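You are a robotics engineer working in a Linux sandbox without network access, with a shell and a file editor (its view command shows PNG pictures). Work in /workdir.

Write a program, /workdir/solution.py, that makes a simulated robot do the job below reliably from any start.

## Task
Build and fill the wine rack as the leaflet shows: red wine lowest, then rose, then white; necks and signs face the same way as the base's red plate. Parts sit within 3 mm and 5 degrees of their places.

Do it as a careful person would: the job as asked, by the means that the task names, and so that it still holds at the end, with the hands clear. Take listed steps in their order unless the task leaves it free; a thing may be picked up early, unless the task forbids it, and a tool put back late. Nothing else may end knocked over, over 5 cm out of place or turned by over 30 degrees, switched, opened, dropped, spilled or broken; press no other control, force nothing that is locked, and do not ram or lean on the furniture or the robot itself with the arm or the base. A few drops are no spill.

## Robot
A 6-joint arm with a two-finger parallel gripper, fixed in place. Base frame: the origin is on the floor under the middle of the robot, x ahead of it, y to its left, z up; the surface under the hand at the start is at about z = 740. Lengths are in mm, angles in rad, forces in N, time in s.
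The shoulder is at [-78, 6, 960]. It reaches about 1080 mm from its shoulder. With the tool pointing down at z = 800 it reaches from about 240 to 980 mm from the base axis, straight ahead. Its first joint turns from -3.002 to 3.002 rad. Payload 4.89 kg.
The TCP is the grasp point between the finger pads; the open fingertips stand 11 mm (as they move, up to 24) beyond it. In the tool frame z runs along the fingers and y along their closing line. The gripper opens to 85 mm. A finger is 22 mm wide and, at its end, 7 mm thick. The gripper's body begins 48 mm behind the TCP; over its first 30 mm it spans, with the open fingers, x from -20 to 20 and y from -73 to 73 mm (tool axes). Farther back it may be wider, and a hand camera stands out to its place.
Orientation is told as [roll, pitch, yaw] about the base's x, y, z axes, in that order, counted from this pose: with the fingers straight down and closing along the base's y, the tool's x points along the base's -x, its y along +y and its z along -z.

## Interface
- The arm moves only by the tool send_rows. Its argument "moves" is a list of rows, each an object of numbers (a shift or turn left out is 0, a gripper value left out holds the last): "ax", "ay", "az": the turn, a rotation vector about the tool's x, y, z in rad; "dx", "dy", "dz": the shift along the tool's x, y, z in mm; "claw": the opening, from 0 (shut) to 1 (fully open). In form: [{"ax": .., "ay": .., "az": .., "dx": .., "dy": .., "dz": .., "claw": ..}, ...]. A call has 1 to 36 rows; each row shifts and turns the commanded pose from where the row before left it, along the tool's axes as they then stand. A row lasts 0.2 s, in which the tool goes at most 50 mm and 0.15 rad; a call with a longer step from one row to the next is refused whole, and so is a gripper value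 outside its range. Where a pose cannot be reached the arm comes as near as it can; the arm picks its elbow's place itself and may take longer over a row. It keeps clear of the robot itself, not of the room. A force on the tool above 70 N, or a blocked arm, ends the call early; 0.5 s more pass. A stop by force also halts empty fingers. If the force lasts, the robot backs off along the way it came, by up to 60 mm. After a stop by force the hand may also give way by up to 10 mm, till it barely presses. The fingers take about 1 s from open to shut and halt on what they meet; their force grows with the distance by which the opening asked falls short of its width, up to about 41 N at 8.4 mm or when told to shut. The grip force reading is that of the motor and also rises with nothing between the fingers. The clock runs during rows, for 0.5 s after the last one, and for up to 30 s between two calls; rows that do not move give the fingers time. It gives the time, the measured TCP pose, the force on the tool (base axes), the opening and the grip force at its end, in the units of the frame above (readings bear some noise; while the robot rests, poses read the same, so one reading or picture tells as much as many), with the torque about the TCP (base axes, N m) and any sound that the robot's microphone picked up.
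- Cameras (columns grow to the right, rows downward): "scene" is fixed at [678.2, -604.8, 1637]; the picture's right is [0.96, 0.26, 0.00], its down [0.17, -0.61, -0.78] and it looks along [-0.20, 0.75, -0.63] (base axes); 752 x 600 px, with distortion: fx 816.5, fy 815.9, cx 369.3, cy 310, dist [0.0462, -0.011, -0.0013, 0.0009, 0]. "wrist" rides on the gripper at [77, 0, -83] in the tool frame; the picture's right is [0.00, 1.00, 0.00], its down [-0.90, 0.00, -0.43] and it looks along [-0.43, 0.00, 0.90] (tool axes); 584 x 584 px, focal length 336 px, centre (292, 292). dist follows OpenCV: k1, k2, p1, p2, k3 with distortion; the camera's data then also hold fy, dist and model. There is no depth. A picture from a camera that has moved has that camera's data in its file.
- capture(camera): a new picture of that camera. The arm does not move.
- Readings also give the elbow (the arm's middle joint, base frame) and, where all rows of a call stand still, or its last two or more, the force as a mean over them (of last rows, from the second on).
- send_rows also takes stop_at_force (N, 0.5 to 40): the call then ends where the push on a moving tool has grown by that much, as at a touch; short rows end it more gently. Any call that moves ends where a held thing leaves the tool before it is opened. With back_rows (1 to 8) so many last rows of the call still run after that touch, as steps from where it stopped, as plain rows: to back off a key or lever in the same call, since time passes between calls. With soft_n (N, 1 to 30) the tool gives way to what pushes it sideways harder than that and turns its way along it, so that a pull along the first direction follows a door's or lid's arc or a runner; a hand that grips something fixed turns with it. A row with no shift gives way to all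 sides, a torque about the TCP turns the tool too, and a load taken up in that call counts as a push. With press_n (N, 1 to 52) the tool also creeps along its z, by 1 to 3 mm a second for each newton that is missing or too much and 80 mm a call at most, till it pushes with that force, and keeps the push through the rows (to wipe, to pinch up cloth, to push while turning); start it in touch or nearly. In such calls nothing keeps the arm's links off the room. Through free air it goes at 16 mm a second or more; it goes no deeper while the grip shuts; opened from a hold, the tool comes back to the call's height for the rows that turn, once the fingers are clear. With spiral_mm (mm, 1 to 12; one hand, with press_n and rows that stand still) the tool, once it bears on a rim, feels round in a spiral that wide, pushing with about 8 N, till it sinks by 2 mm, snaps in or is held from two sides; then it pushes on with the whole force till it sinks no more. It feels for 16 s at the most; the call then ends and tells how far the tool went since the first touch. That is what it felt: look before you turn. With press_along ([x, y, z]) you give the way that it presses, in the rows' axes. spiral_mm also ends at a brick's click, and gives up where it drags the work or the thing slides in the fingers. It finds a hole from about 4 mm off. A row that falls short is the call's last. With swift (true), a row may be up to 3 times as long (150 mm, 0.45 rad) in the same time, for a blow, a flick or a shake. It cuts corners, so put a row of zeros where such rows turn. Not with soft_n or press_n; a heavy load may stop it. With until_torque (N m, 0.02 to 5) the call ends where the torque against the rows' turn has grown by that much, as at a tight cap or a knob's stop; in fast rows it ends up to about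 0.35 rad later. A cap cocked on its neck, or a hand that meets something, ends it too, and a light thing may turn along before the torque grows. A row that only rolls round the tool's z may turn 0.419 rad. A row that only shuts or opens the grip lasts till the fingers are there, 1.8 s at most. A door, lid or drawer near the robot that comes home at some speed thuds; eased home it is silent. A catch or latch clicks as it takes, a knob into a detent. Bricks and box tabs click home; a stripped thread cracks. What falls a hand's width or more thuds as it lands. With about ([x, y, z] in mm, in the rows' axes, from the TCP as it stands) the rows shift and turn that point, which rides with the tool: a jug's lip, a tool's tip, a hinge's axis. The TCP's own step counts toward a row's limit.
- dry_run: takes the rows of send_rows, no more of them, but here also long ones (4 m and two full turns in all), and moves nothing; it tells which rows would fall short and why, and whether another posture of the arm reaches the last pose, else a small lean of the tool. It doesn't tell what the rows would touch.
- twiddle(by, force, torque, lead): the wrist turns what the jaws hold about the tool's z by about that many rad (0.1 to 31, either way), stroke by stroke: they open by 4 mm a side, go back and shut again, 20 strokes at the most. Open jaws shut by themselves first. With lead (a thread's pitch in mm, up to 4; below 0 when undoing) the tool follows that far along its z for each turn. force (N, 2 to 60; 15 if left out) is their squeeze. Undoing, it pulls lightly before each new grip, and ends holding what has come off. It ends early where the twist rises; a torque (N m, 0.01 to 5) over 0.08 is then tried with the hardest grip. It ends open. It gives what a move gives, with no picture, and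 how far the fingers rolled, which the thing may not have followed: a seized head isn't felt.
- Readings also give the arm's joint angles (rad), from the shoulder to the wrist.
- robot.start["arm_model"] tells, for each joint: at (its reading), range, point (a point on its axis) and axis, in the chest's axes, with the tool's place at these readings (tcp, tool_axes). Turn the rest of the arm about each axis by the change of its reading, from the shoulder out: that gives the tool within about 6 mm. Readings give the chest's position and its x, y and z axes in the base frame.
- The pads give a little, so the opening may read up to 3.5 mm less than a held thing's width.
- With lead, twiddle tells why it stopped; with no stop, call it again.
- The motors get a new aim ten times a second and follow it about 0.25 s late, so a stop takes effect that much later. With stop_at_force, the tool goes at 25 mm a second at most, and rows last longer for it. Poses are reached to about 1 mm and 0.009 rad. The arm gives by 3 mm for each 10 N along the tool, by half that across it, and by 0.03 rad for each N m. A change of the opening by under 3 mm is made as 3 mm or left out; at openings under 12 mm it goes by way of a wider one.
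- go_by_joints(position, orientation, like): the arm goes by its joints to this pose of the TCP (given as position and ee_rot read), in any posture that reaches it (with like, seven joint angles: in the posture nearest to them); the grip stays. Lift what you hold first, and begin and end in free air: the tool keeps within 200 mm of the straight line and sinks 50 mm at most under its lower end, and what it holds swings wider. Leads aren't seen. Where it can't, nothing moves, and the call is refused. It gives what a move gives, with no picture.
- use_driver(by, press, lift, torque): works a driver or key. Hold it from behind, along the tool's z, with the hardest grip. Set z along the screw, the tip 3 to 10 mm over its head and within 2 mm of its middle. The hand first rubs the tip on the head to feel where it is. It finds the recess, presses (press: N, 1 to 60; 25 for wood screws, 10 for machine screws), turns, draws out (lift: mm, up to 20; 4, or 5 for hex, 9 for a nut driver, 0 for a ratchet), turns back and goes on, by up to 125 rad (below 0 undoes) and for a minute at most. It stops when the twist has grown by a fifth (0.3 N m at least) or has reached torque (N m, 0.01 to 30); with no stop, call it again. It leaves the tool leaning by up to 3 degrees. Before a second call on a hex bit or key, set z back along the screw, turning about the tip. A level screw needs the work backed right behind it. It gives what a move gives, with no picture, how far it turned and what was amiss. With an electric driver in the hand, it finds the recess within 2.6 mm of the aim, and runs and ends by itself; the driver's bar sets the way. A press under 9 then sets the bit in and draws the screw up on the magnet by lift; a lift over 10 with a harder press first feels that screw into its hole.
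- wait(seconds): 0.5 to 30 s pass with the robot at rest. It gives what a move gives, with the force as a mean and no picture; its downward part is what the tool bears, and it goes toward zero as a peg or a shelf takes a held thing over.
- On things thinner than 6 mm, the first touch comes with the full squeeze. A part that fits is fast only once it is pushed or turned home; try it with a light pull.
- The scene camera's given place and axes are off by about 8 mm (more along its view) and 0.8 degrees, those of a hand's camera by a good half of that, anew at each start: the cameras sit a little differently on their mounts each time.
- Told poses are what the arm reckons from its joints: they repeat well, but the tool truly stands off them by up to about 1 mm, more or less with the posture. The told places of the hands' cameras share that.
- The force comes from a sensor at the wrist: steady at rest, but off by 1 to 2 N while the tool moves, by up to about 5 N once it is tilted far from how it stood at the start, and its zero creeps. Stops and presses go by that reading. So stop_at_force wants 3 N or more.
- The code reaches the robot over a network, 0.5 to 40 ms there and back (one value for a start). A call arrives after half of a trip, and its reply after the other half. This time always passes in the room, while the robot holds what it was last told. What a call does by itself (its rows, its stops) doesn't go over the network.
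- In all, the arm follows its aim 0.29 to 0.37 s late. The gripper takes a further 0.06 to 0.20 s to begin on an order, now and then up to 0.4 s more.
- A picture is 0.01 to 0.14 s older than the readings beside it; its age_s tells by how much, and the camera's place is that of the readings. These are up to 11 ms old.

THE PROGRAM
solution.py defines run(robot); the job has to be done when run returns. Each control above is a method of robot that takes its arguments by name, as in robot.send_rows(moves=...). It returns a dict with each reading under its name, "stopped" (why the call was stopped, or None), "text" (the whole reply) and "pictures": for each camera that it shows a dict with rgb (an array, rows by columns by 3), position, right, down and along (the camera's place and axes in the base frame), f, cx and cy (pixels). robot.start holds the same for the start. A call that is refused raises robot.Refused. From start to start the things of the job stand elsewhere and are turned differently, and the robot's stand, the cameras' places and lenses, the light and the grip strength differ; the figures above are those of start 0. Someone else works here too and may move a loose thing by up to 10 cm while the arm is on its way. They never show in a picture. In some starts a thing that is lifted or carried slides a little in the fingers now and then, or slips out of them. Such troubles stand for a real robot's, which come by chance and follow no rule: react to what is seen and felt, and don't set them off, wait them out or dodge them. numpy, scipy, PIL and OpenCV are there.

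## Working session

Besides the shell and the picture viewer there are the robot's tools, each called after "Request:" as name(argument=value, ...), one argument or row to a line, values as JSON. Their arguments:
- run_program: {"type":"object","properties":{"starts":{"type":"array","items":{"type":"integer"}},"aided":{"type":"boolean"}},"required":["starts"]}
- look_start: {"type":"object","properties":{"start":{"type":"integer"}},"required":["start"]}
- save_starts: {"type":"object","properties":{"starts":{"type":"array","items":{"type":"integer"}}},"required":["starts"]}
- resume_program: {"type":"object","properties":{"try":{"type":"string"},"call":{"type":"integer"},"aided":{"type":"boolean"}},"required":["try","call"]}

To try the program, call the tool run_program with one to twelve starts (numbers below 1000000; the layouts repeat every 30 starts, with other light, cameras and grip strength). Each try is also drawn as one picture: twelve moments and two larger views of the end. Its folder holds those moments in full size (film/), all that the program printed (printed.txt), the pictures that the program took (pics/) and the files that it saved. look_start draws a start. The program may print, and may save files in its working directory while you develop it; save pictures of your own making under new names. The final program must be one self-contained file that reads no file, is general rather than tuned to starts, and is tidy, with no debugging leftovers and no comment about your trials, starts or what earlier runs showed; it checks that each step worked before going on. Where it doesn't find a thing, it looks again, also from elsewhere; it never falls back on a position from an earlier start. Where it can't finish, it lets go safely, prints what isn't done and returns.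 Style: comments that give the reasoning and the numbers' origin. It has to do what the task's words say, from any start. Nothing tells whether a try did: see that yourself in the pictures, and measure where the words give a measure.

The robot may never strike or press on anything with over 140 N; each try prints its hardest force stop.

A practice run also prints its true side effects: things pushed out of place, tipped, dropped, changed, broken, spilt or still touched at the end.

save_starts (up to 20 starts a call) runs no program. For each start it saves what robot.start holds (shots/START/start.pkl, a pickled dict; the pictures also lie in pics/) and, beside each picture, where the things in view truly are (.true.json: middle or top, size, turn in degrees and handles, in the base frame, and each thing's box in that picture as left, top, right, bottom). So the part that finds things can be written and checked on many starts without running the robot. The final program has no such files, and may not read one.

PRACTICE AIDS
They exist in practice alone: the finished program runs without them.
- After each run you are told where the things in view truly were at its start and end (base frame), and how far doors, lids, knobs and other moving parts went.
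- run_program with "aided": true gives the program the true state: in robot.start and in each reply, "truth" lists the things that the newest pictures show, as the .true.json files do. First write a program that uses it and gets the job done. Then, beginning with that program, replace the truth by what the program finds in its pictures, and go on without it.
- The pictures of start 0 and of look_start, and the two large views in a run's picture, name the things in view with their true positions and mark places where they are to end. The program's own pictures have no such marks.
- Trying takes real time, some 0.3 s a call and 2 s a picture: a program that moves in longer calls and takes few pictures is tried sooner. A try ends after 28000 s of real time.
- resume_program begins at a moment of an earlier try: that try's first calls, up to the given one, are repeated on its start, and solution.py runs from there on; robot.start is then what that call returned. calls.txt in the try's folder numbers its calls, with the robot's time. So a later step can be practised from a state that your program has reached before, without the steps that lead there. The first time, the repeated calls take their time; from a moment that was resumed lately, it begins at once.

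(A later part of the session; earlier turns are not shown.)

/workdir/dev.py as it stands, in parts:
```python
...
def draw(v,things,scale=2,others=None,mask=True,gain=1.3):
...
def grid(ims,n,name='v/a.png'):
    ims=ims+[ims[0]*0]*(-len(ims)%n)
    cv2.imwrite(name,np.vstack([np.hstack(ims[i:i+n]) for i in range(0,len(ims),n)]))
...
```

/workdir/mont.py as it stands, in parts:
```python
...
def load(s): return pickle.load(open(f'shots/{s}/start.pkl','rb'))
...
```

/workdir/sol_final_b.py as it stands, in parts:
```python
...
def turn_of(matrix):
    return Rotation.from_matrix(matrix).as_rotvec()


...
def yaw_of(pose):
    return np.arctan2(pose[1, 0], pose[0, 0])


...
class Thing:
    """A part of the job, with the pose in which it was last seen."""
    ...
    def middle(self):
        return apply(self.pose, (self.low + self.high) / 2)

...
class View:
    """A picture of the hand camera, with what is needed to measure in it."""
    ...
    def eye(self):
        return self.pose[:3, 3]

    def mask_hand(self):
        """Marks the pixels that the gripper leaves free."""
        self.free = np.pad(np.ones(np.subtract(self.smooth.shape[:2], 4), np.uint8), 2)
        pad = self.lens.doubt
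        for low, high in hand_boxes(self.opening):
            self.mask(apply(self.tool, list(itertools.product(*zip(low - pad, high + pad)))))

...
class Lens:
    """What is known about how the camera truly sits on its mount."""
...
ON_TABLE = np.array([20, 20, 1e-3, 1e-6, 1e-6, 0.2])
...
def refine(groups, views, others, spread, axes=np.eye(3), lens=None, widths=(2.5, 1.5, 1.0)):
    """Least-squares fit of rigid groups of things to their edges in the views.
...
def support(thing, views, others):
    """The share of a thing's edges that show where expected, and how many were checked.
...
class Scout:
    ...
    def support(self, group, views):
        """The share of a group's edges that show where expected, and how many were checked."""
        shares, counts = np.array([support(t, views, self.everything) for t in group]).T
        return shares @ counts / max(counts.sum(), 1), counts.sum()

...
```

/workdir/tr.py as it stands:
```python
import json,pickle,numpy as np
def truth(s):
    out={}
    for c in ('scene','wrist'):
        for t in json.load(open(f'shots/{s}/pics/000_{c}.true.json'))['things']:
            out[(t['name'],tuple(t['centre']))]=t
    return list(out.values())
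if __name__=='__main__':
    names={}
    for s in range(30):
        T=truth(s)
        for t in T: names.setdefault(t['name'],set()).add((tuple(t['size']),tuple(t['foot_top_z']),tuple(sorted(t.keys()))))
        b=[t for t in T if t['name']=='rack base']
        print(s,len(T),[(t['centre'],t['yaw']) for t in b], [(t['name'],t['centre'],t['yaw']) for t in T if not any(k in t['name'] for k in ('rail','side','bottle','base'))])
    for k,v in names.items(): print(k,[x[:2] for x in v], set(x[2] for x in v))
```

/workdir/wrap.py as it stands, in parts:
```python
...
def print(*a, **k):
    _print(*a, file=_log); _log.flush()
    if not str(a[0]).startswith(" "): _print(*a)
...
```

```bash
cd /workdir && cat src/50_find.py | head -270
```

```text
# ---------------------------------------------------------------- finding the parts

# A tone is (log G/R, log G/B, log G) less the table's, which cancels the camera's
# cast and the light's strength. Each top face's tone, and its spread, as pictured:
TONES = {
    "base": ((-0.37, 0.29, 0.25), (0.08, 0.14, 0.35)),
    "oak rail": ((-0.38, 0.30, 0.15), (0.08, 0.14, 0.35)),
    "dark rail": ((-0.41, 0.12, -0.53), (0.11, 0.16, 0.42)),
    "side board": ((-0.22, 0.12, 0.68), (0.08, 0.10, 0.28)),
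    "red sign": ((-0.82, -0.20, -0.62), (0.25, 0.10, 0.45)),
    "black sign": ((-0.13, -0.11, -0.62), (0.06, 0.08, 0.45)),
    "red wine": ((-1.25, -0.19, -0.70), (0.30, 0.10, 0.45)),
    "rose wine": ((-0.64, -0.27, 0.30), (0.14, 0.08, 0.30)),
    "white wine": ((-0.23, 0.80, 0.70), (0.08, 0.28, 0.30)),
    "leaflet": ((-0.16, -0.07, 0.50), (0.06, 0.07, 0.35)),
}
# A cap's glossy top can look paler than it is, so the wine is told by the bottle's shoulder.
SHOULDERS = {"red wine": (-0.02, 0.16, -0.73), "rose wine": (-0.39, 0.02, 0.13), "white wine": (-0.16, 0.17, 0.33)}
STOCK = {"base": 1, "oak rail": 3, "dark rail": 3, "side board": 6, "red sign": 1, "black sign": 1,
         "red wine": 2, "rose wine": 2, "white wine": 2, "leaflet": 1}


def raw_tones(view):
    """Each pixel's tone, before the table's is taken off."""
    log = np.log(view.smooth + 3)  # the 3 keeps the grain of black pixels in bounds
    return np.dstack([log[..., 1] - log[..., 0], log[..., 1] - log[..., 2], log[..., 1]])


def wide_patches(view, mask):
    """The mask without the hand, and without patches narrower than a bar looks from the survey's height."""
    return cv2.morphologyEx(mask * view.free, cv2.MORPH_OPEN, np.ones((13, 13))) > 0


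class Table:
    """The table top, as far as it has been seen: height, tone and outline."""

    def __init__(self, z, hand):
        self.z, self.tone, self.samples = z, None, []
        self.leeway = 0.0  # how far the hand may go beyond the fence
        self.start = hand[:2] + np.eye(3, 2)  # near the table, but not always over it
        self.outline(self.start)

    def learn(self, view):
        """A warm or cool cast leaves the sum of the two colour ratios alone, about 0.3 for the green top.

        Wood and walls have a like sum, but are redder by 0.2 or more.
        """
        tones = cv2.blur(raw_tones(view), (5, 5))
        green = wide_patches(view, (tones[..., :2].sum(2) > 0.18) & (tones[..., 0] > -0.15) & (tones[..., 2] > 3.7))
        if green.any():
            usual = np.percentile(tones[green, 0], 80) if self.tone is None else self.tone[0]
            green = wide_patches(view, green & (tones[..., 0] > usual - 0.1))
        green = green[::6, ::6]
        points = view.on_plane(np.argwhere(green)[:, ::-1] * 6, self.z)[:, :2]
        points = points[norm(points - view.eye[:2]) < 900]  # farther rays graze too flatly
        if len(points) > 8:
            self.outline(np.vstack([points, self.hull]) if self.samples else points)
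            self.samples.append(tones[::6, ::6][green])
            self.tone = np.median(np.vstack(self.samples), 0)

    def outline(self, points):
        """Sets the outline, and a fence of half-planes round it and the robot's place: walls may stand beyond."""
        self.hull = cv2.convexHull(points.astype(np.float32))[:, 0]
        angles = np.linspace(0, 2 * np.pi, 12, endpoint=False)
        free = np.vstack([HUB[:2] + 480 * np.c_[np.cos(angles), np.sin(angles)], self.start, self.hull])
        corners = cv2.approxPolyDP(cv2.convexHull(free.astype(np.float32)), 8, True)[:, 0]
        inward = unit(np.roll(corners, -1, 0) - corners)[:, ::-1] * [-1, 1]
        inward *= np.sign(np.sum(inward * (HUB[:2] - corners), 1))[:, None]
        self.fence = inward, np.sum(inward * corners, 1)

    def inside(self, point):
        """How far a point lies within the outline."""
        return cv2.pointPolygonTest(self.hull, (float(point[0]), float(point[1])), True)

    def likeness(self, view, kind):
        """For each pixel, from 0 to 1, how well it matches a kind's tone (or the table's)."""
        raw = raw_tones(view)
        tones = raw - self.tone.astype(np.float32)
        grain = 1.2 * np.exp(-raw[..., 2])
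        if kind == "table":  # shadows and the glow of wood nearby change its tone a little
            off = np.minimum(tones[..., 0], 0) ** 2 + 0.3 * (np.maximum(tones[..., 0], 0) ** 2 + tones[..., 1] ** 2)
            return np.exp(-0.5 * off / (0.035 + grain) ** 2) * (tones[..., 2] > -1.3) * (tones[..., 2] < 0.6)
        wanted = np.array([TONES[k] for k in (WINES if kind == "cap" else [kind])], np.float32)
        match = np.max([np.exp(-0.5 * np.sum(((tones - tone) / spread) ** 2, -1)) for tone, spread in wanted], 0)
        match = np.minimum(1.6 * match, 1)
        if kind == "leaflet":  # its drawings count as paper
            match = cv2.morphologyEx(match, cv2.MORPH_CLOSE, np.ones((21, 21)))
        return match


class Plan:
    """A grid over a part of the table, on which the views are laid over each other."""

    def __init__(self, table, views, low, high, cell=2.0):
        self.table, self.views, self.low, self.cell = table, views, np.asarray(low), cell
        self.places = np.dstack(np.meshgrid(np.arange(low[0], high[0], cell), np.arange(low[1], high[1], cell)))
        self.bare = [table.likeness(v, "table") * v.free for v in views]

    def layer(self, kind, height):
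        """Where a level face of this kind's tone may lie at this height, from 0 to 1.

        Only a face at that very height shows in the same cell from every side;
        and nothing is in a cell through which some view sees the table.
        """
        total, count, bare = np.zeros((3,) + self.places.shape[:2], np.float32)
        points = np.dstack([self.places, np.full(self.places.shape[:2], self.table.z + height)])
        for view, table in zip(self.views, self.bare):
            pixels = view.pixels(points)
            steep = ((view.eye[2] - points[..., 2]) / norm(view.eye - points)) ** 6  # least is hidden from above
            weight = view.sample(view.free, pixels) * steep
            total += weight * view.sample(self.table.likeness(view, kind), pixels)
            count += weight
            bare = np.maximum(bare, view.sample(table, pixels))
        return total / (count + 1e-3) * (1 - 0.7 * bare)

    def spots(self, layer, inner, outer, yaws, apart):
        """Places (score, x, y, yaw) where the layer is high at `inner` and low at `outer`.

        The probes come in groups, one for each side of the shape; each side must show.
        """
        pad = int(np.abs(outer).max() * 1.5 / self.cell) + 2
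        padded, width = np.pad(layer, pad).ravel(), layer.shape[1] + 2 * pad
        centres = np.argwhere(cv2.blur(layer, (3, 3)) > 0.2)
        index = (centres + pad) @ [width, 1]
        best, best_yaw = np.zeros((2, len(centres)))
        for yaw in yaws:
            cells = np.round(np.array([inner, outer]) @ turn(EZ * yaw)[:2, :2].T / self.cell).astype(int)
            high, low = [[sum(padded[index + step] for step in side) / len(side) for side in ring]
                         for ring in cells @ [1, width]]
            sides = np.subtract(high, low)
            score = (sides.mean(0) + sides.min(0)) / 2
            best_yaw[score > best] = yaw
            best = np.maximum(best, score)
        places, found = self.places[tuple(centres.T)], []
        while len(best) and best.max() > 0.08 and len(found) < 12:
            k = best.argmax()
            found.append((best[k], *places[k], best_yaw[k]))
            off = (places - places[k]) @ turn(EZ * best_yaw[k])[:2, :2]
            best[(np.abs(off) < apart).all(1)] = 0
        return found


def box_probes(a, b, inset=4.0, count=9):
    """Probes just inside and just outside the four sides of a rectangle of half sizes a and b."""
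    share = np.linspace(-1, 1, count)
    rings = []
    for step in (-inset, inset + 1):
        long = np.c_[share * (a - inset), np.full(count, b + step)]
        short = np.c_[np.full(count, a + step), share * (b - inset)]
        rings.append([long, -long, short, -short])
    return np.array(rings)


def ring_probes(inner, outer):
    """Probes on two circles, in four quarters."""
    angles = np.linspace(0, 2 * np.pi, 16, endpoint=False).reshape(4, 4)
    return np.multiply.outer([inner, outer], np.dstack([np.cos(angles), np.sin(angles)]))


def bar_guesses(plan, kind):
    """Scored guesses at bars that stand upright, or at the base."""
    length, thick, tall = Thing(kind, np.eye(4)).high
    height = {"base": PLATE, "oak rail": 31.0, "dark rail": 40.0}.get(kind, tall)  # the tops' mean heights
    size = np.array([length, thick])
    spots = plan.spots(plan.layer(kind, height), *box_probes(*size), np.radians(np.arange(0, 180, 2)), size * 0.8 + 6)
    return [(score, Thing(kind, level_frame(x, y, plan.table.z, yaw))) for score, x, y, yaw in spots]


def leaflet_guesses(plan):
    """Only its lower edge lies on the table, and the rest hides what is behind: so that edge is sought."""
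    edge = np.c_[np.linspace(-200, 200, 15), np.zeros(15)].reshape(3, 5, 2)
    ends = np.c_[np.full(5, 212), np.linspace(-15, 5, 5)]
    inner = [*edge + [0, -14], ends - [12, 0], (ends - [12, 0]) * [-1, 1]]
    outer = [*edge + [0, -36], ends + [22, 0], (ends + [22, 0]) * [-1, 1]]
    spots = plan.spots(plan.layer("leaflet", 6.0), inner, outer, np.radians(np.arange(0, 360, 3)), 100)
    found = [(score, Thing("leaflet", level_frame(x, y, plan.table.z, yaw) @ frame((0, -25, 0))))
             for score, x, y, yaw in spots[:5]]
    refine([[thing] for _, thing in found], plan.views, [], ON_TABLE, widths=(9, 6, 4))  # the probes leave 15 mm open
    return found


def wine_in(pose, table, views, others, kinds=WINES):
    """Which of the kinds of wine a bottle at this pose holds."""
    z, angle = np.meshgrid(np.arange(104.0, 129, 6), np.linspace(0, 2 * np.pi, 12, endpoint=False))
    radius = np.interp(z, *BOTTLE_SIDE.T) - 3
    points = apply(pose, np.dstack([radius * np.cos(angle), radius * np.sin(angle), z]).reshape(-1, 3))
    tones = np.vstack([v.sample(raw_tones(v), v.pixels(points[v.sees(points, others)])) for v in views])
    tone = np.median(tones, 0) - table.tone if len(tones) else 0
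    return min(kinds, key=lambda kind: norm((tone - np.array(SHOULDERS[kind])) * [1, 1, 0.4]))


def bottle_guesses(plan, others):
    """Scored guesses at standing bottles, found by their caps."""
    spots = plan.spots(plan.layer("cap", BOTTLE_LENGTH - 6), *ring_probes(CAP_R - 5, CAP_R + 8), [0.0], 40)
    poses = [(score, level_frame(x, y, plan.table.z, 0)) for score, x, y, _ in spots]
    return [(score, Thing(wine_in(pose, plan.table, plan.views, others), pose)) for score, pose in poses]


def overlap(a, b):
    """Whether more of one thing lies inside another than a fit's error explains."""
    core = apply(a.pose, a.low + (a.high - a.low) * np.array(
        list(itertools.product(np.linspace(0.05, 0.95, 19), (0.2, 0.5, 0.8), (0.1, 0.4)))))
    return (b.distance(core) < -1).mean() > 0.08


def needed_support(thing):
    """Midway between the shares of edges that show at a right and at a wrong pose; glass and the base show fewer."""
    return 0.46 if thing.is_bottle or thing.kind == "base" else 0.57


def find(table, views, wanted, known, low, high, lens=None):
    """Finds upright things of the wanted kinds (a count for each) between two corners of the table."""
    fine, coarse = Plan(table, views, low, high), Plan(table, views, low, high, 4.0)
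    tries = bottle_guesses(fine, known) if set(wanted) & set(WINES) else []
    for kind in [kind for kind in wanted if kind not in WINES]:
        if kind == "leaflet":
            tries += leaflet_guesses(coarse)
        else:
            tries += bar_guesses(coarse if kind == "base" else fine, kind)
    tries = [thing for score, thing in sorted(tries, key=lambda guess: -guess[0])
             if score > 0.2 and thing.kind in wanted and table.inside(thing.middle) > 0]
    found = []
    for _ in range(5):  # where the best guess fails the check, the next best gets its turn
        new = []
        for thing in tries:
            if (sum(t.kind == thing.kind for t in found + new) < wanted[thing.kind]
                    and not any(overlap(thing, t) or overlap(t, thing) for t in known + found + new)):
                new.append(thing)
        if not new:
            break
        tries = [t for t in tries if t not in new]
        refine([[t] for t in found + new], views, known + found + new, ON_TABLE, lens=lens, widths=(3, 2, 1.2, 1))
        found += [t for t in new if support(t, views, known + found + new)[0] > needed_support(t)]
    return found


def face_marks(table, thing, views, others):
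    """How strongly the -y and the +y face show the red plate or the lettering (1 is the threshold).

    None stands for a face that no view shows well enough.
    """
    is_base = thing.kind == "base"
    x, z = np.meshgrid(np.arange(-54.0, 55, 1.5), (6.0, 9.0, 12.0) if is_base else np.arange(9, thing.high[2] - 4, 2))
    marks = []
    for side in (-1, 1):
        points = apply(thing.pose, np.dstack([x, np.full(x.shape, side * thing.high[1]), z]))
        normal, values = side * thing.pose[:3, 1], []
        for view in views:
            toward = view.eye - points.mean((0, 1))
            if normal @ unit(toward) * view.f / norm(toward) < 0.25:  # pixels for each mm up the face
                continue
            rows = view.sees(points.reshape(-1, 3), [t for t in others if t is not thing], 2).reshape(x.shape).all(1)
            if rows.mean() < 0.65:
                continue
            tones = view.sample(raw_tones(view), view.pixels(points[rows])) - table.tone
            if is_base:  # wood and table have about 0 in this measure, the plate about 0.9
                values.append(-np.median(tones[..., :2].sum(-1)) / 0.4)
            else:  # letters ripple the brightness along their line
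                values.append((tones[..., 2] - cv2.blur(tones[..., 2], (9, 1))).std(1).max() / 0.075)
        marks.append(float(np.median(values)) if values else None)
    return marks
```

```bash
cd /workdir && cat > w1.py <<'E'
import sys,pickle,numpy as np,re
from dev import *
for d in sys.argv[1:]:
    f=open(d+'/rec.pkl','rb'); last=None
    while True:
        try: r=pickle.load(f)
        except EOFError: break
        st=r['state']
        if st and st['things']:
            o=st['lens'][0]; print(d[-3:], r['n'],'lens',o[:3,3].round(2),turn_of(o[:3,:3]).round(4)); 
            if d.endswith('333'):
                for k,P,b,fa in st['things']: print('   ',k,Thing(k,P).middle.round(1),np.degrees(yaw_of(P)).round(1))
            break
E
python w1.py runs/033_start333 runs/033_start319 runs/033_start334 $(ls -d runs/030* | while read d; do [ -f $d/rec.pkl ] && echo $d; done) 2>&1 | tail -50
grep -E "==|down|pushed|sits|anchor|in hand|Setback|off|does not|SHORT" runs/033_start333/log.txt | sed -n 48,175p | sed -E 's/in hand \[[^]]*\]/in hand/' | cut -c1-120
```

```text
333 39 lens [-1.76  9.53  6.92] [ 0.002 -0.002  0.002]
    side board [645.9 276.7 773. ] 39.1
    leaflet [482.6 966.8 872.5] -42.8
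    red wine [814.  282.2 834. ] 0.1
    side board [675.5 241.  773. ] 41.6
    side board [670.6 166.2 773. ] 48.4
    side board [775.1  80.4 773. ] 52.0
    side board [627.2 389.5 773. ] 57.6
    white wine [900.5 332.3 834. ] 0.2
    side board [691.5 131.3 773. ] 43.0
    rose wine [727.6 653.6 834. ] -0.1
    red sign [396.8 753.7 757. ] -43.5
    base [538.1 537.3 758. ] 49.8
    rose wine [925.8 466.2 834. ] -0.0
    dark rail [363.5 719.4 762. ] 137.2
    oak rail [246.  579.2 758. ] 139.1
    oak rail [255.3 630.7 758. ] 134.9
    oak rail [171.9 580.7 758. ] 138.4
    dark rail [300.8 715.5 762. ] 134.7
    dark rail [249.6 693.2 762. ] 131.9
    white wine [818.1  10.2 834. ] -0.4
    red wine [431.3 303.3 834. ] -0.0
    black sign [418.  797.5 776. ] -42.4
319 41 lens [ -2.31   3.57 -13.84] [ 0.001 -0.007 -0.003]
334 31 lens [ 0.35  6.16 12.23] [-0.     0.001 -0.004]
274 33 lens [-0.55 -4.79 -5.66] [-0.004 -0.001 -0.006]
282 31 lens [-2.6   0.38 -8.7 ] [-0.012  0.004  0.001]
283 35 lens [6.24 0.58 2.03] [-0.011 -0.001 -0.005]
286 35 lens [-4.19 -3.17 -2.11] [-0.004 -0.    -0.004]
288 35 lens [8.08 4.22 6.55] [-0.005  0.001  0.001]
289 43 lens [2.57 1.08 0.88] [-0.002 -0.004 -0.002]
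291 39 lens [0.5  0.65 4.44] [ 0.011 -0.004  0.003]
292 45 lens [-2.33  5.92 -2.14] [-0.003 -0.004  0.003]
297 35 lens [ 2.19  6.72 -1.7 ] [-0.008  0.005 -0.005]
298 35 lens [ 1.72 -1.02  7.04] [-0.007  0.004  0.007]
299 37 lens [-2.23 -0.53  6.43] [ 0.006 -0.006 -0.002]
304 31 lens [-0.74 -1.41  1.46] [ 0.004 -0.003  0.002]
   off [-0.1   0.31  1.23] 0.0028
   down [ 0.1  -0.01  7.77] [-0.6 -0.1  1.3]
   pushed [ 0.1  -0.41  7.67] [-0.2  0.6  1. ]
Setback: the side board does not go home.
   sits red wine True [ 0.72  0.62 -0.  ] 0.007
   sits red wine True [ 1.15  0.9  -0.  ] 0.0
   in hand 0.97 [-0.09  0.24  0.97] [ 0.    -0.009 -0.001]
   in hand 0.93 [ 0.24 -0.09 -0.68] [-0.     0.007 -0.001]
   off [ 0.09 -0.15 -0.79] 0.0111
   down [-0.49  0.75  6.39] [-3.2  0.3  0.6]
   pushed [-0.89  0.95  0.19] [-3.   0.5 -0.3]
   anchor [-0.24 -0.12 -0.  ] 178
   sits side board True [-0.22 -0.73 -0.  ] 0.007
   sits red wine True [-0.03  2.42 -0.  ] 0.001
The red wine does not sit well.
   sits red wine True [ 0.7   1.68 -0.  ] 0.002
 == 4 red wine True t 436 cost 3.23 0 [ 0.  1. -0.]
   in hand 0.94 [-1.22  0.32 -2.35] [ 0.     0.005 -0.004]
   in hand 0.83 [-0.72 -0.07 -0.63] [ 0.    -0.001 -0.001]
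   off [-1.44 -1.11 -0.46] 0.0077
   down [-0.06 -0.29  1.86] [-0.8 -0.7 -2.5]
   anchor [ 0.56 -0.22 -0.  ] 168
   sits red wine True [0.4  0.95 0.  ] 0.001
   sits side board True [ 0.32 -1.18  0.  ] 0.003
   sits red wine True [ 0.91  1.9  -0.  ] 0.005
 == 5 side board True t 472 cost 3.0 1.0 [ 0. -0.  1.]
   in hand 0.93 [-3.93  0.35 -0.47] [0.    0.006 0.001]
   in hand 0.96 [ 0.16 -0.11 -1.  ] [ 0.001 -0.004  0.   ]
Setback: the base is not where it was.
   sits red wine True [0.65 2.45 0.  ] 0.006
   sits side board True [ 0.13 -0.91  0.  ] 0.0
   sits red wine True [ 1.1   1.43 -0.  ] 0.002
   in hand 0.93 [-0.15  0.07  0.99] [-0.     0.003  0.   ]
   in hand 0.94 [ 0.19 -0.09 -0.95] [ 0.    -0.002 -0.   ]
   off [-1.46 -1.2  -0.61] 0.0091
   down [-0.64  0.    7.51] [-0.3 -0.1  0.7]
   pushed [-0.74  0.    7.41] [-0.7 -0.3  0.7]
   in hand 0.94 [ 0.09 -0.04 -0.03] [ 0.     0.003 -0.   ]
   off [-0.61  0.11  0.08] 0.0048
   down [-1.09  0.79  6.32] [-0.9 -0.2  0.3]
   pushed [-0.69  0.19  5.22] [-0.7 -0.1 -0.5]
   in hand 0.99 [-0.55 -0.02 -0.7 ] [ 0.     0.004 -0.   ]
   off [ 0.64 -0.86 -0.93] 0.01
   down [-0.14  0.26  7.63] [-0.9 -0.3  1.2]
   pushed [-0.24  0.26  7.63] [-0.7 -0.6  1.7]
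Setback: the side board does not go home.
   sits red wine True [ 0.25  2.68 -0.  ] 0.001
   sits side board True [ 0.18 -0.87  0.  ] 0.002
   sits red wine True [ 0.88  1.74 -0.  ] 0.005
   sits red wine True [ 0.98  1.81 -0.  ] 0.0
   sits side board True [ 0.22 -0.43  0.  ] 0.0
   sits red wine True [0.91 1.29 0.  ] 0.005
 == 5 side board True t 669 cost 2.0 0.0 [-0. -0.  1.]
Setback: the arm was stopped: stopped in row 7: the held thing left the tool; the commanded pose is now the measured one
 == 5 side board True t 708 cost 2.58 0.0 [-0. -0.  1.]
   in hand 0.92 [-1.4   0.47 -0.01] [ 0.     0.017 -0.   ]
   in hand 0.9 [ 0.17 -0.05  0.11] [-0.     0.006 -0.   ]
   off [-2.11 -1.01  0.36] 0.0089
   down [-1.09  1.11  0.44] [-1.6  0.5 -1.5]
   anchor [-0.21 -0.52 -0.  ] 101
   sits side board True [-0.52 -0.67  0.  ] 0.002
   sits red wine True [-0.61  2.16 -0.  ] 0.012
   sits side board True [ 0.12 -0.61  0.  ] 0.0
   sits red wine True [1.07 1.91 0.  ] 0.002
 == 6 oak rail True t 751 cost 2.93 0.0 [0. 0. 1.]
   in hand 0.85 [-2.54  0.22 -1.25] [ 0.    -0.002  0.001]
   in hand 0.83 [ 0.   -0.06  0.  ] [ 0.     0.001 -0.   ]
   off [ 0.56 -0.28  0.54] 0.0017
   down [0.84 0.88 1.26] [-0.9  0.   1.6]
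   anchor [ 0.07  0.02 -0.  ] 142
   sits oak rail True [ 0.49 -0.43 -0.  ] 0.0
 == 7 dark rail True t 786 cost 2.0 0.0 [0. 0. 1.]
   in hand 0.96 [-2.48  0.31 -1.67] [ 0.001 -0.002 -0.001]
   in hand 0.95 [-0.04 -0.01 -0.11] [ 0.    -0.002 -0.   ]
   off [-0.35 -0.22  0.12] 0.0104
   down [-0.15  0.02  2.18] [0.  0.  0.9]
   anchor [-0.12  0.35  0.  ] 130
   sits dark rail True [-0.77  0.15 -0.  ] 0.0
   sits oak rail True [ 0.38 -0.07 -0.  ] 0.002
 == 8 rose wine True t 823 cost 3.62 1.2 [ 0.  1. -0.]
   in hand 0.88 [0.06 0.13 0.62] [ 0.001 -0.01  -0.001]
   in hand 0.94 [0.61 0.07 0.35] [ 0.002 -0.015 -0.003]
   off [ 0.42 -1.46 -0.58] 0.0199
   down [-0.82  0.16 -0.12] [ 2.1 -2.1 -0.5]
   anchor [ 0.33  0.19 -0.  ] 55
   sits rose wine True [-0.02  4.64  0.  ] 0.002
The rose wine does not sit well.
   sits dark rail True [ 0.44  0.27 -0.  ] 0.001
   sits oak rail True [ 0.53  0.02 -0.  ] 0.001
 == 8 rose wine True t 864 cost 1.04 0.2 [ 0.  1. -0.]
   in hand 0.88 [-3.13  0.33 -0.21] [ 0.    -0.025 -0.001]
   in hand 0.89 [-0.07 -0.03  0.09] [ 0.    0.01 -0.  ]
   off [-0.36 -0.86 -0.27] 0.0131
   down [-0.34 -0.34  1.57] [ 0.7 -1.  -1.3]
   anchor [ 0.06  0.08 -0.  ] 54
   sits rose wine True [-0.14  3.9   0.  ] 0.001
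The rose wine does not sit well.
   sits dark rail True [ 0.51  0.29 -0.  ] 0.001
   sits oak rail True [ 0.54  0.08 -0.  ] 0.0
 == 8 rose wine True t 897 cost 0.93 0 [ 0.  1. -0.]
   in hand 0.73 [-1.04  0.29 -1.2 ] [ 0.    -0.023 -0.004]
   in hand 0.79 [-0.88 -0.3  -0.93] [-0.    -0.04   0.003]
   off [-1.22  0.32 -0.1 ] 0.0454
   down [-0.68  0.78  2.1 ] [0.3 0.  0.5]
   anchor [ 0.27 -0.18 -0.  ] 53
   sits rose wine True [0.18 2.2  0.  ] 0.002
The rose wine does not sit well.
   sits dark rail True [ 0.1   0.21 -0.  ] 0.0
   sits oak rail True [ 0.75  0.   -0.  ] 0.001
 == 8 rose wine True t 928 cost 0.84 0 [ 0.  1. -0.]
   in hand 0.72 [-10.94   0.29   0.61] [-0.     0.027 -0.005]
   in hand 0.71 [-0.12  0.15 -0.77] [-0.    -0.011 -0.002]
   off [-0.8  -0.8  -0.21] 0.0126
   down [-0.3  -0.6   2.31] [-0.1 -0.8 -1. ]
   anchor [ 0.41 -0.01 -0.  ] 54
   sits rose wine True [0.46 8.96 0.  ] 0.0
The rose wine does not sit well.
   sits dark rail True [ 0.09  0.17 -0.  ] 0.0
   sits oak rail True [ 0.96  0.02 -0.  ] 0.0
 == 8 rose wine True t 961 cost 1.78 0.4 [ 0.  1. -0.]
   in hand 0.93 [-3.66  0.28 -2.35] [ 0.003  0.023 -0.005]
   in hand 0.95 [-0.18  0.12  0.43] [ 0.002  0.008 -0.004]
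   off [-0.71 -0.9   0.82] 0.0147
   down [-0.49  0.4   0.78] [ 1.5 -1.4 -1. ]
   anchor [ 0.63 -0.21  0.  ] 52
   sits rose wine True [0.29 4.37 0.  ] 0.006
The rose wine does not sit well.
   sits dark rail True [ 0.04 -0.01 -0.  ] 0.002
```

```bash
cd /workdir && cat src/60_arm.py
```

```text
# ---------------------------------------------------------------- moving the arm

ROW = np.array([46.0, 0.138])  # a row's shift and turn, a little under the limits of 50 mm and 0.15 rad
MAX_ROWS = 36
PRESSED = 10.0  # N: a bottle weighs 4, and the sensor is off by up to 5


class Setback(Exception):
    """A step went wrong in a way that another try may mend; `place` is where things may have changed."""

    def __init__(self, message, place=None):
        super().__init__(message)
        self.place = place


def eased(poses, pace):
    """Runs of row poses along a path, each of which starts and ends slowly and fits a call."""
    steps = np.array([gap(a, b) for a, b in zip(poses, poses[1:])])
    length = np.r_[0, np.cumsum((steps / ROW).max(1) + 1e-6)] / pace
    count = int(np.ceil(length[-1] / (MAX_ROWS - 4)))
    rows = np.arange(np.ceil(length[-1] / count) + 2)
    speed = np.minimum(np.minimum(rows + 1, len(rows) - rows), 3)
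    runs = []
    for k in range(count):
        marks = np.interp((k + np.cumsum(speed) / speed.sum()) * length[-1] / count, length, range(len(poses)))
        before = np.minimum(marks.astype(int), len(poses) - 2)
        runs.append([blend(poses[i], poses[i + 1], mark - i) for i, mark in zip(before, marks)])
    return runs


class Arm:
    """Turns poses into rows."""

    def __init__(self, robot):
        self.robot, self.reading = robot, robot.start
        # Rows add to the commanded pose, which no reading tells. It is taken to be the
        # measured one, so that errors cannot add up, unless something holds the tool back.
        self.aim = self.pose

    @property
    def pose(self):
        return frame(self.reading["position"], Rotation.from_euler("xyz", self.reading["ee_rot"]).as_matrix() @ DOWN)

    @property
    def joints(self):
        return np.delete(self.reading["joint angles"], 2)  # the third of the seven stands still

    @property
    def opening(self):
        return float(np.clip(self.reading["gripper_width"], 0, MAX_OPENING))

    @property
    def force(self):
        return np.array(self.reading["contact_force"])

    @property
    def leans(self):
        """Whether a link touched something in the last call: the wrist's force sensor can't feel that."""
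        return "leant on" in self.reading["text"]

    def send(self, poses, opening=None, **options):
        """One call through these poses; returns why it was stopped, or None."""
        rows = []
        for a, b in zip([self.aim] + poses, poses):
            step = inverse(a) @ b
            rows.append(dict(zip(("dx", "dy", "dz", "ax", "ay", "az"),
                                 map(float, [*step[:3, 3], *turn_of(step[:3, :3])]))))
        if opening is not None:
            rows[0]["claw"] = opening / MAX_OPENING
        leant = self.leans
        self.reading = self.robot.send_rows(moves=rows, **options)
        held_back = gap(self.pose, poses[-1])[0] > 2.5 and (self.leans or norm(self.force) > PRESSED)
        self.aim = poses[-1] if held_back and not self.reading["stopped"] else self.pose
        return "a link touched something" if self.leans and not leant else self.reading["stopped"]

    def follow(self, legs, opening=None, pace=1.0):
        """Goes along legs (lists of poses) through free air, slowing down between them; says if it arrived."""
        calls, last = [[]], self.aim
        for leg in legs:
            for run in eased([last] + leg, pace):
                if len(calls[-1]) + len(run) >= MAX_ROWS:
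                    calls.append([])
                calls[-1] += run
            last = leg[-1]
        calls[-1].append(last)  # a still row, so that a picture finds the arm at rest
        for poses in calls:
            allowed = 4 + 0.015 * gap(self.aim, poses[-1])[0]  # rows go by the tool's axes, which are off by 0.01 rad
            stopped, opening = self.send(poses, opening), None
            if stopped:
                raise Setback(f"the arm was stopped: {stopped}", self.pose[:3, 3])
            if np.any(np.greater(gap(self.pose, poses[-1]), (allowed, 0.05))):
                print("SHORT", self.joints.round(2), [line for line in self.reading["text"].split("\n") if "reach" in line], np.round(gap(self.pose, poses[-1]), 2))  #DEV
                if norm(self.force) > PRESSED:
                    raise Setback("something holds the arm back", self.pose[:3, 3])
                return False
        return True

    def line(self, goal, pace=0.6):
        """Goes straight to a pose. After a push the commanded pose lies up to 8 mm deep, which a second go mends."""
        if not any(self.follow([[goal]], None, pace) for _ in range(2)):
            raise Setback("the arm fell short of its aim")

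    def feel(self, goal, step=5.0, force=5.0):
        """Goes straight toward the goal till something resists; returns why it stopped, or None."""
        start = self.aim
        shift, angle = gap(start, goal)
        count = int(np.clip(np.ceil(max(shift / step, angle / 0.03)), 1, MAX_ROWS))
        return self.send([blend(start, goal, (k + 1) / count) for k in range(count)], stop_at_force=force)

    def grip(self, opening):
        """Drives the fingers; the second row covers the gripper's delay of up to 0.6 s."""
        self.send([self.aim] * 2, opening)

    def look(self, lens):
        """A new picture of the hand camera."""
        return View(self.robot.capture(camera="wrist")["pictures"]["wrist"], self.opening, lens)
```

```bash
cd /workdir && cat > w2.py <<'E'
import sys,pickle
from dev import *
def load(d,upto=160):
    f=open(d+'/rec.pkl','rb'); R={}
    while True:
        try: r=pickle.load(f)
        except EOFError: break
        if r['n']>upto: break
        R[r['n']]=r
    caps=[n for n in R if R[n]['name']=='capture']; lens=Lens(); sv=[]; later=[]; st=None
    for n in caps:
        p=dict(R[n]['picture']); p['rgb']=cv2.imdecode(p['rgb'],1)
        if R[n]['state']['things']:
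            st=st or R[n]['state']; lens.offset,lens.doubt=st['lens']
            later.append((n,View(p,R[n]['opening'],lens),R[n]['state']))
        else: sv.append(View(p,R[n]['opening'],lens))
    for v in sv: v.mask_hand()
    return lens,sv,later,[Thing(k,P) for k,P,b,f in st['things']]
def fmt(l): return f"{l.offset[:3,3].round(2)} {(1000*turn_of(l.offset[:3,:3])).round(1)}"
if __name__=='__main__':
  for d in sys.argv[1:]:
    lens,sv,later,things=load(d)
    print(d[-3:],'run      ',fmt(lens),len(sv))
    for i in range(2):
        refine([[t] for t in things],sv,things,ON_TABLE,lens=lens,widths=(3,2,1.2,1)); print('    again    ',fmt(lens))
    print('    sway rms',np.sqrt(np.mean([np.r_[v.sway[:3,3],1000*turn_of(v.sway[:3,:3])]**2 for v in sv],0)).round(2), 'support',np.mean([support(t,sv,things)[0] for t in things]).round(3))
E
nproc; for d in runs/033_start333 runs/033_start319 runs/033_start334 runs/030_start288 runs/030_start304 runs/030_start282; do (python w2.py $d > /tmp/w2_$(basename $d).txt 2>&1 &) ; done; sleep 100; cat /tmp/w2_*.txt; ls shots | head -40; cat tr.py
```

```text
2
282 run       [-2.6   0.38 -8.7 ] [-11.7   4.5   0.7] 15
    again     [-2.61  0.37 -8.71] [-11.7   4.5   0.8]
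    again     [-2.61  0.38 -8.7 ] [-11.7   4.5   0.8]
    sway rms [0.06 0.06 0.12 0.28 0.42 0.38] support 0.888
288 run       [8.08 4.22 6.55] [-4.6  0.8  0.9] 17
    again     [8.11 4.21 6.55] [-4.6  0.7  0.9]
    again     [8.11 4.21 6.55] [-4.7  0.7  0.9]
    sway rms [0.07 0.07 0.13 0.3  0.32 0.2 ] support 0.894
304 run       [-0.74 -1.41  1.46] [ 3.7 -2.5  1.5] 15
    again     [-0.74 -1.41  1.46] [ 3.7 -2.5  1.5]
    again     [-0.74 -1.4   1.45] [ 3.8 -2.5  1.5]
    sway rms [0.06 0.06 0.06 0.33 0.32 0.19] support 0.895
319 run       [ -2.31   3.57 -13.84] [ 0.5 -6.8 -2.9] 20
    again     [ -2.3    3.57 -13.83] [ 0.5 -6.8 -2.9]
    again     [ -2.3    3.57 -13.84] [ 0.5 -6.8 -2.9]
    sway rms [0.05 0.06 0.07 0.39 0.24 0.23] support 0.864
333 run       [-1.76  9.53  6.92] [ 1.8 -1.7  2.3] 19
    again     [-1.8   9.58  6.95] [ 1.9 -1.6  2.3]
    again     [-1.78  9.6   6.95] [ 1.9 -1.7  2.3]
    sway rms [0.06 0.07 0.09 0.35 0.52 0.47] support 0.812
334 run       [ 0.35  6.16 12.23] [-0.1  0.7 -3.7] 15
    again     [ 0.34  6.16 12.24] [-0.1  0.8 -3.7]
    again     [ 0.35  6.16 12.23] [-0.1  0.8 -3.7]
    sway rms [0.07 0.07 0.07 0.28 0.4  0.26] support 0.896
0
1
10
1001
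1002
1003
1004
1005
1006
1007
1008
1009
1010
1011
1012
1013
1014
1015
1016
1017
1018
1019
1020
1021
1022
1023
1024
1025
1026
1027
1028
1029
1030
1031
1032
1033
1034
1035
1036
1037
import json,pickle,numpy as np
def truth(s):
    out={}
    for c in ('scene','wrist'):
        for t in json.load(open(f'shots/{s}/pics/000_{c}.true.json'))['things']:
            out[(t['name'],tuple(t['centre']))]=t
    return list(out.values())
if __name__=='__main__':
    names={}
    for s in range(30):
        T=truth(s)
        for t in T: names.setdefault(t['name'],set()).add((tuple(t['size']),tuple(t['foot_top_z']),tuple(sorted(t.keys()))))
        b=[t for t in T if t['name']=='rack base']
        print(s,len(T),[(t['centre'],t['yaw']) for t in b], [(t['name'],t['centre'],t['yaw']) for t in T if not any(k in t['name'] for k in ('rail','side','bottle','base'))])
    for k,v in names.items(): print(k,[x[:2] for x in v], set(x[2] for x in v))
```

Request:
save_starts(
  starts=[333,319,334,288,304,282],
)

```text
shots/333: start.pkl, pics/000_scene.true.json, pics/000_wrist.true.json
shots/319: start.pkl, pics/000_scene.true.json, pics/000_wrist.true.json
shots/334: start.pkl, pics/000_scene.true.json, pics/000_wrist.true.json
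shots/288: start.pkl, pics/000_scene.true.json, pics/000_wrist.true.json
shots/304: start.pkl, pics/000_scene.true.json, pics/000_wrist.true.json
shots/282: start.pkl, pics/000_scene.true.json, pics/000_wrist.true.json
```

```bash
cd /workdir; python - <<'E'
import json
for s in (333,319,334,288,304,282):
    j=json.load(open(f'shots/{s}/pics/000_wrist.json')); print(s,{k:j[k] for k in j if k not in('position','right','down','along')})
j=json.load(open('shots/333/pics/000_wrist.true.json')); print({k:(v if k!='things' else v[:2]) for k,v in j.items()})
E
cat > w3.py <<'E'
import sys
from w2 import *
d=sys.argv[1]
lens,sv,later,things=load(d)
refine([[t] for t in things],sv,things,ON_TABLE,lens=lens,widths=(3,2,1.2,1))
print([ (t.kind[:4],round(support(t,sv,things)[0],2)) for t in things])
for i,v in enumerate(sv):
    s=np.array([support(t,[v],things) for t in things]); print(i,v.eye.round(),round(s[:,0]@s[:,1]/max(1,s[:,1].sum()),2),s[:,1].sum(),v.sway[:3,3].round(2),(1000*turn_of(v.sway[:3,:3])).round(1))
ii=np.argsort([-sum(support(t,[v],things)[1] for t in things) for v in sv])[:2]
grid([draw(sv[i],things,1.5) for i in ii],2)
E
python w3.py runs/033_start333
```

```text
333 {'f': 335.9, 'cx': 292.0, 'cy': 292.0, 'age_s': 0.104}
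319 {'f': 335.9, 'cx': 292.0, 'cy': 292.0, 'age_s': 0.039}
334 {'f': 335.9, 'cx': 292.0, 'cy': 292.0, 'age_s': 0.118}
288 {'f': 335.9, 'cx': 292.0, 'cy': 292.0, 'age_s': 0.052}
304 {'f': 335.9, 'cx': 292.0, 'cy': 292.0, 'age_s': 0.045}
282 {'f': 335.9, 'cx': 292.0, 'cy': 292.0, 'age_s': 0.1}
{'time_s': 0.0, 'things': [{'name': 'rack base', 'centre': [536.0, 536.0, 758.0], 'size': [250.0, 180.0, 36.0], 'yaw': 50.0, 'tilt': 0, 'foot_top_z': [740.0, 776.0], 'box': [378, 111, 584, 375]}, {'name': 'dark neck rail', 'centre': [248.0, 691.0, 762.0], 'size': [236.0, 16.0, 44.0], 'yaw': -48.0, 'tilt': 0, 'foot_top_z': [740.0, 784.0]}]}
[('side', 0.93), ('leaf', 0.89), ('red ', 0.61), ('side', 0.91), ('side', 0.88), ('side', 0.89), ('side', 0.9), ('whit', 0.77), ('side', 0.89), ('rose', 0.62), ('red ', 0.87), ('base', 0.86), ('rose', 0.66), ('dark', 0.88), ('oak ', 0.76), ('oak ', 0.81), ('oak ', 0.79), ('dark', 0.86), ('dark', 0.88), ('whit', 0.75), ('red ', 0.65), ('blac', 0.79)]
0 [ 496.  403. 1247.] 0.82 1138.0 [-0.03 -0.05  0.03] [ 0.1 -0.6 -0.2]
1 [ 329.  530. 1247.] 0.87 1505.0 [ 0.02 -0.01 -0.05] [ 0.1 -0.1 -0.6]
2 [ 461.  610. 1249.] 0.88 819.0 [-0.01 -0.06  0.14] [ 0.2  0.2 -0.2]
3 [ 268.  700. 1249.] 0.91 777.0 [ 0.04 -0.03  0.14] [ 0.2  0.8 -0.5]
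4 [ 621.  469. 1249.] 0.79 576.0 [-0.06 -0.05  0.1 ] [ 0.4 -0.4 -0.2]
5 [ 731.  289. 1249.] 0.73 354.0 [-0.02  0.03 -0.01] [-0.1 -0.1 -0. ]
6 [ 785.   83. 1249.] 0.76 236.0 [ 0.06 -0.04 -0.01] [0.1 0.1 0.1]
7 [ 610.  226. 1246.] 0.83 730.0 [-0.08 -0.03  0.07] [ 0.  -0.6 -0.1]
8 [ 654.   21. 1248.] 0.84 363.0 [ 0.06 -0.11 -0.08] [ 0.7  0.4 -0.1]
9 [ 434.  235. 1246.] 0.8 1223.0 [ 0.05 -0.03  0.06] [ 0.2  0.6 -0.1]
10 [ 285.  381. 1246.] 0.79 986.0 [ 0.12 -0.06  0.06] [0.5 1.  0.2]
11 [ 529.  629. 1246.] 0.83 1366.0 [-0.03  0.21 -0.23] [-0.9  0.4 -0.1]
12 [ 676.  483. 1247.] 0.81 1288.0 [ 0.07 -0.   -0.15] [-0.1  0.2  0.1]
13 [ 782.  304. 1246.] 0.8 1112.0 [-0.03  0.    0.  ] [-0.2 -0.4 -0. ]
14 [ 836.  104. 1247.] 0.84 852.0 [-0.07  0.    0.01] [-0.2 -0.5  0.4]
15 [ 348.  731. 1244.] 0.84 1122.0 [-0.04  0.11 -0.11] [-0.4 -0.9  1.7]
16 [ 145.  780. 1247.] 0.9 648.0 [ 0.11  0.04 -0.02] [-0.3  0.5  0.2]
17 [ 127.  590. 1247.] 0.87 1192.0 [-0.12  0.08  0.08] [-0.2 -0.5 -0.4]
18 [  59.  730. 1248.] 0.76 349.0 [-0.05  0.06  0.02] [-0.2 -0.  -0.3]
```

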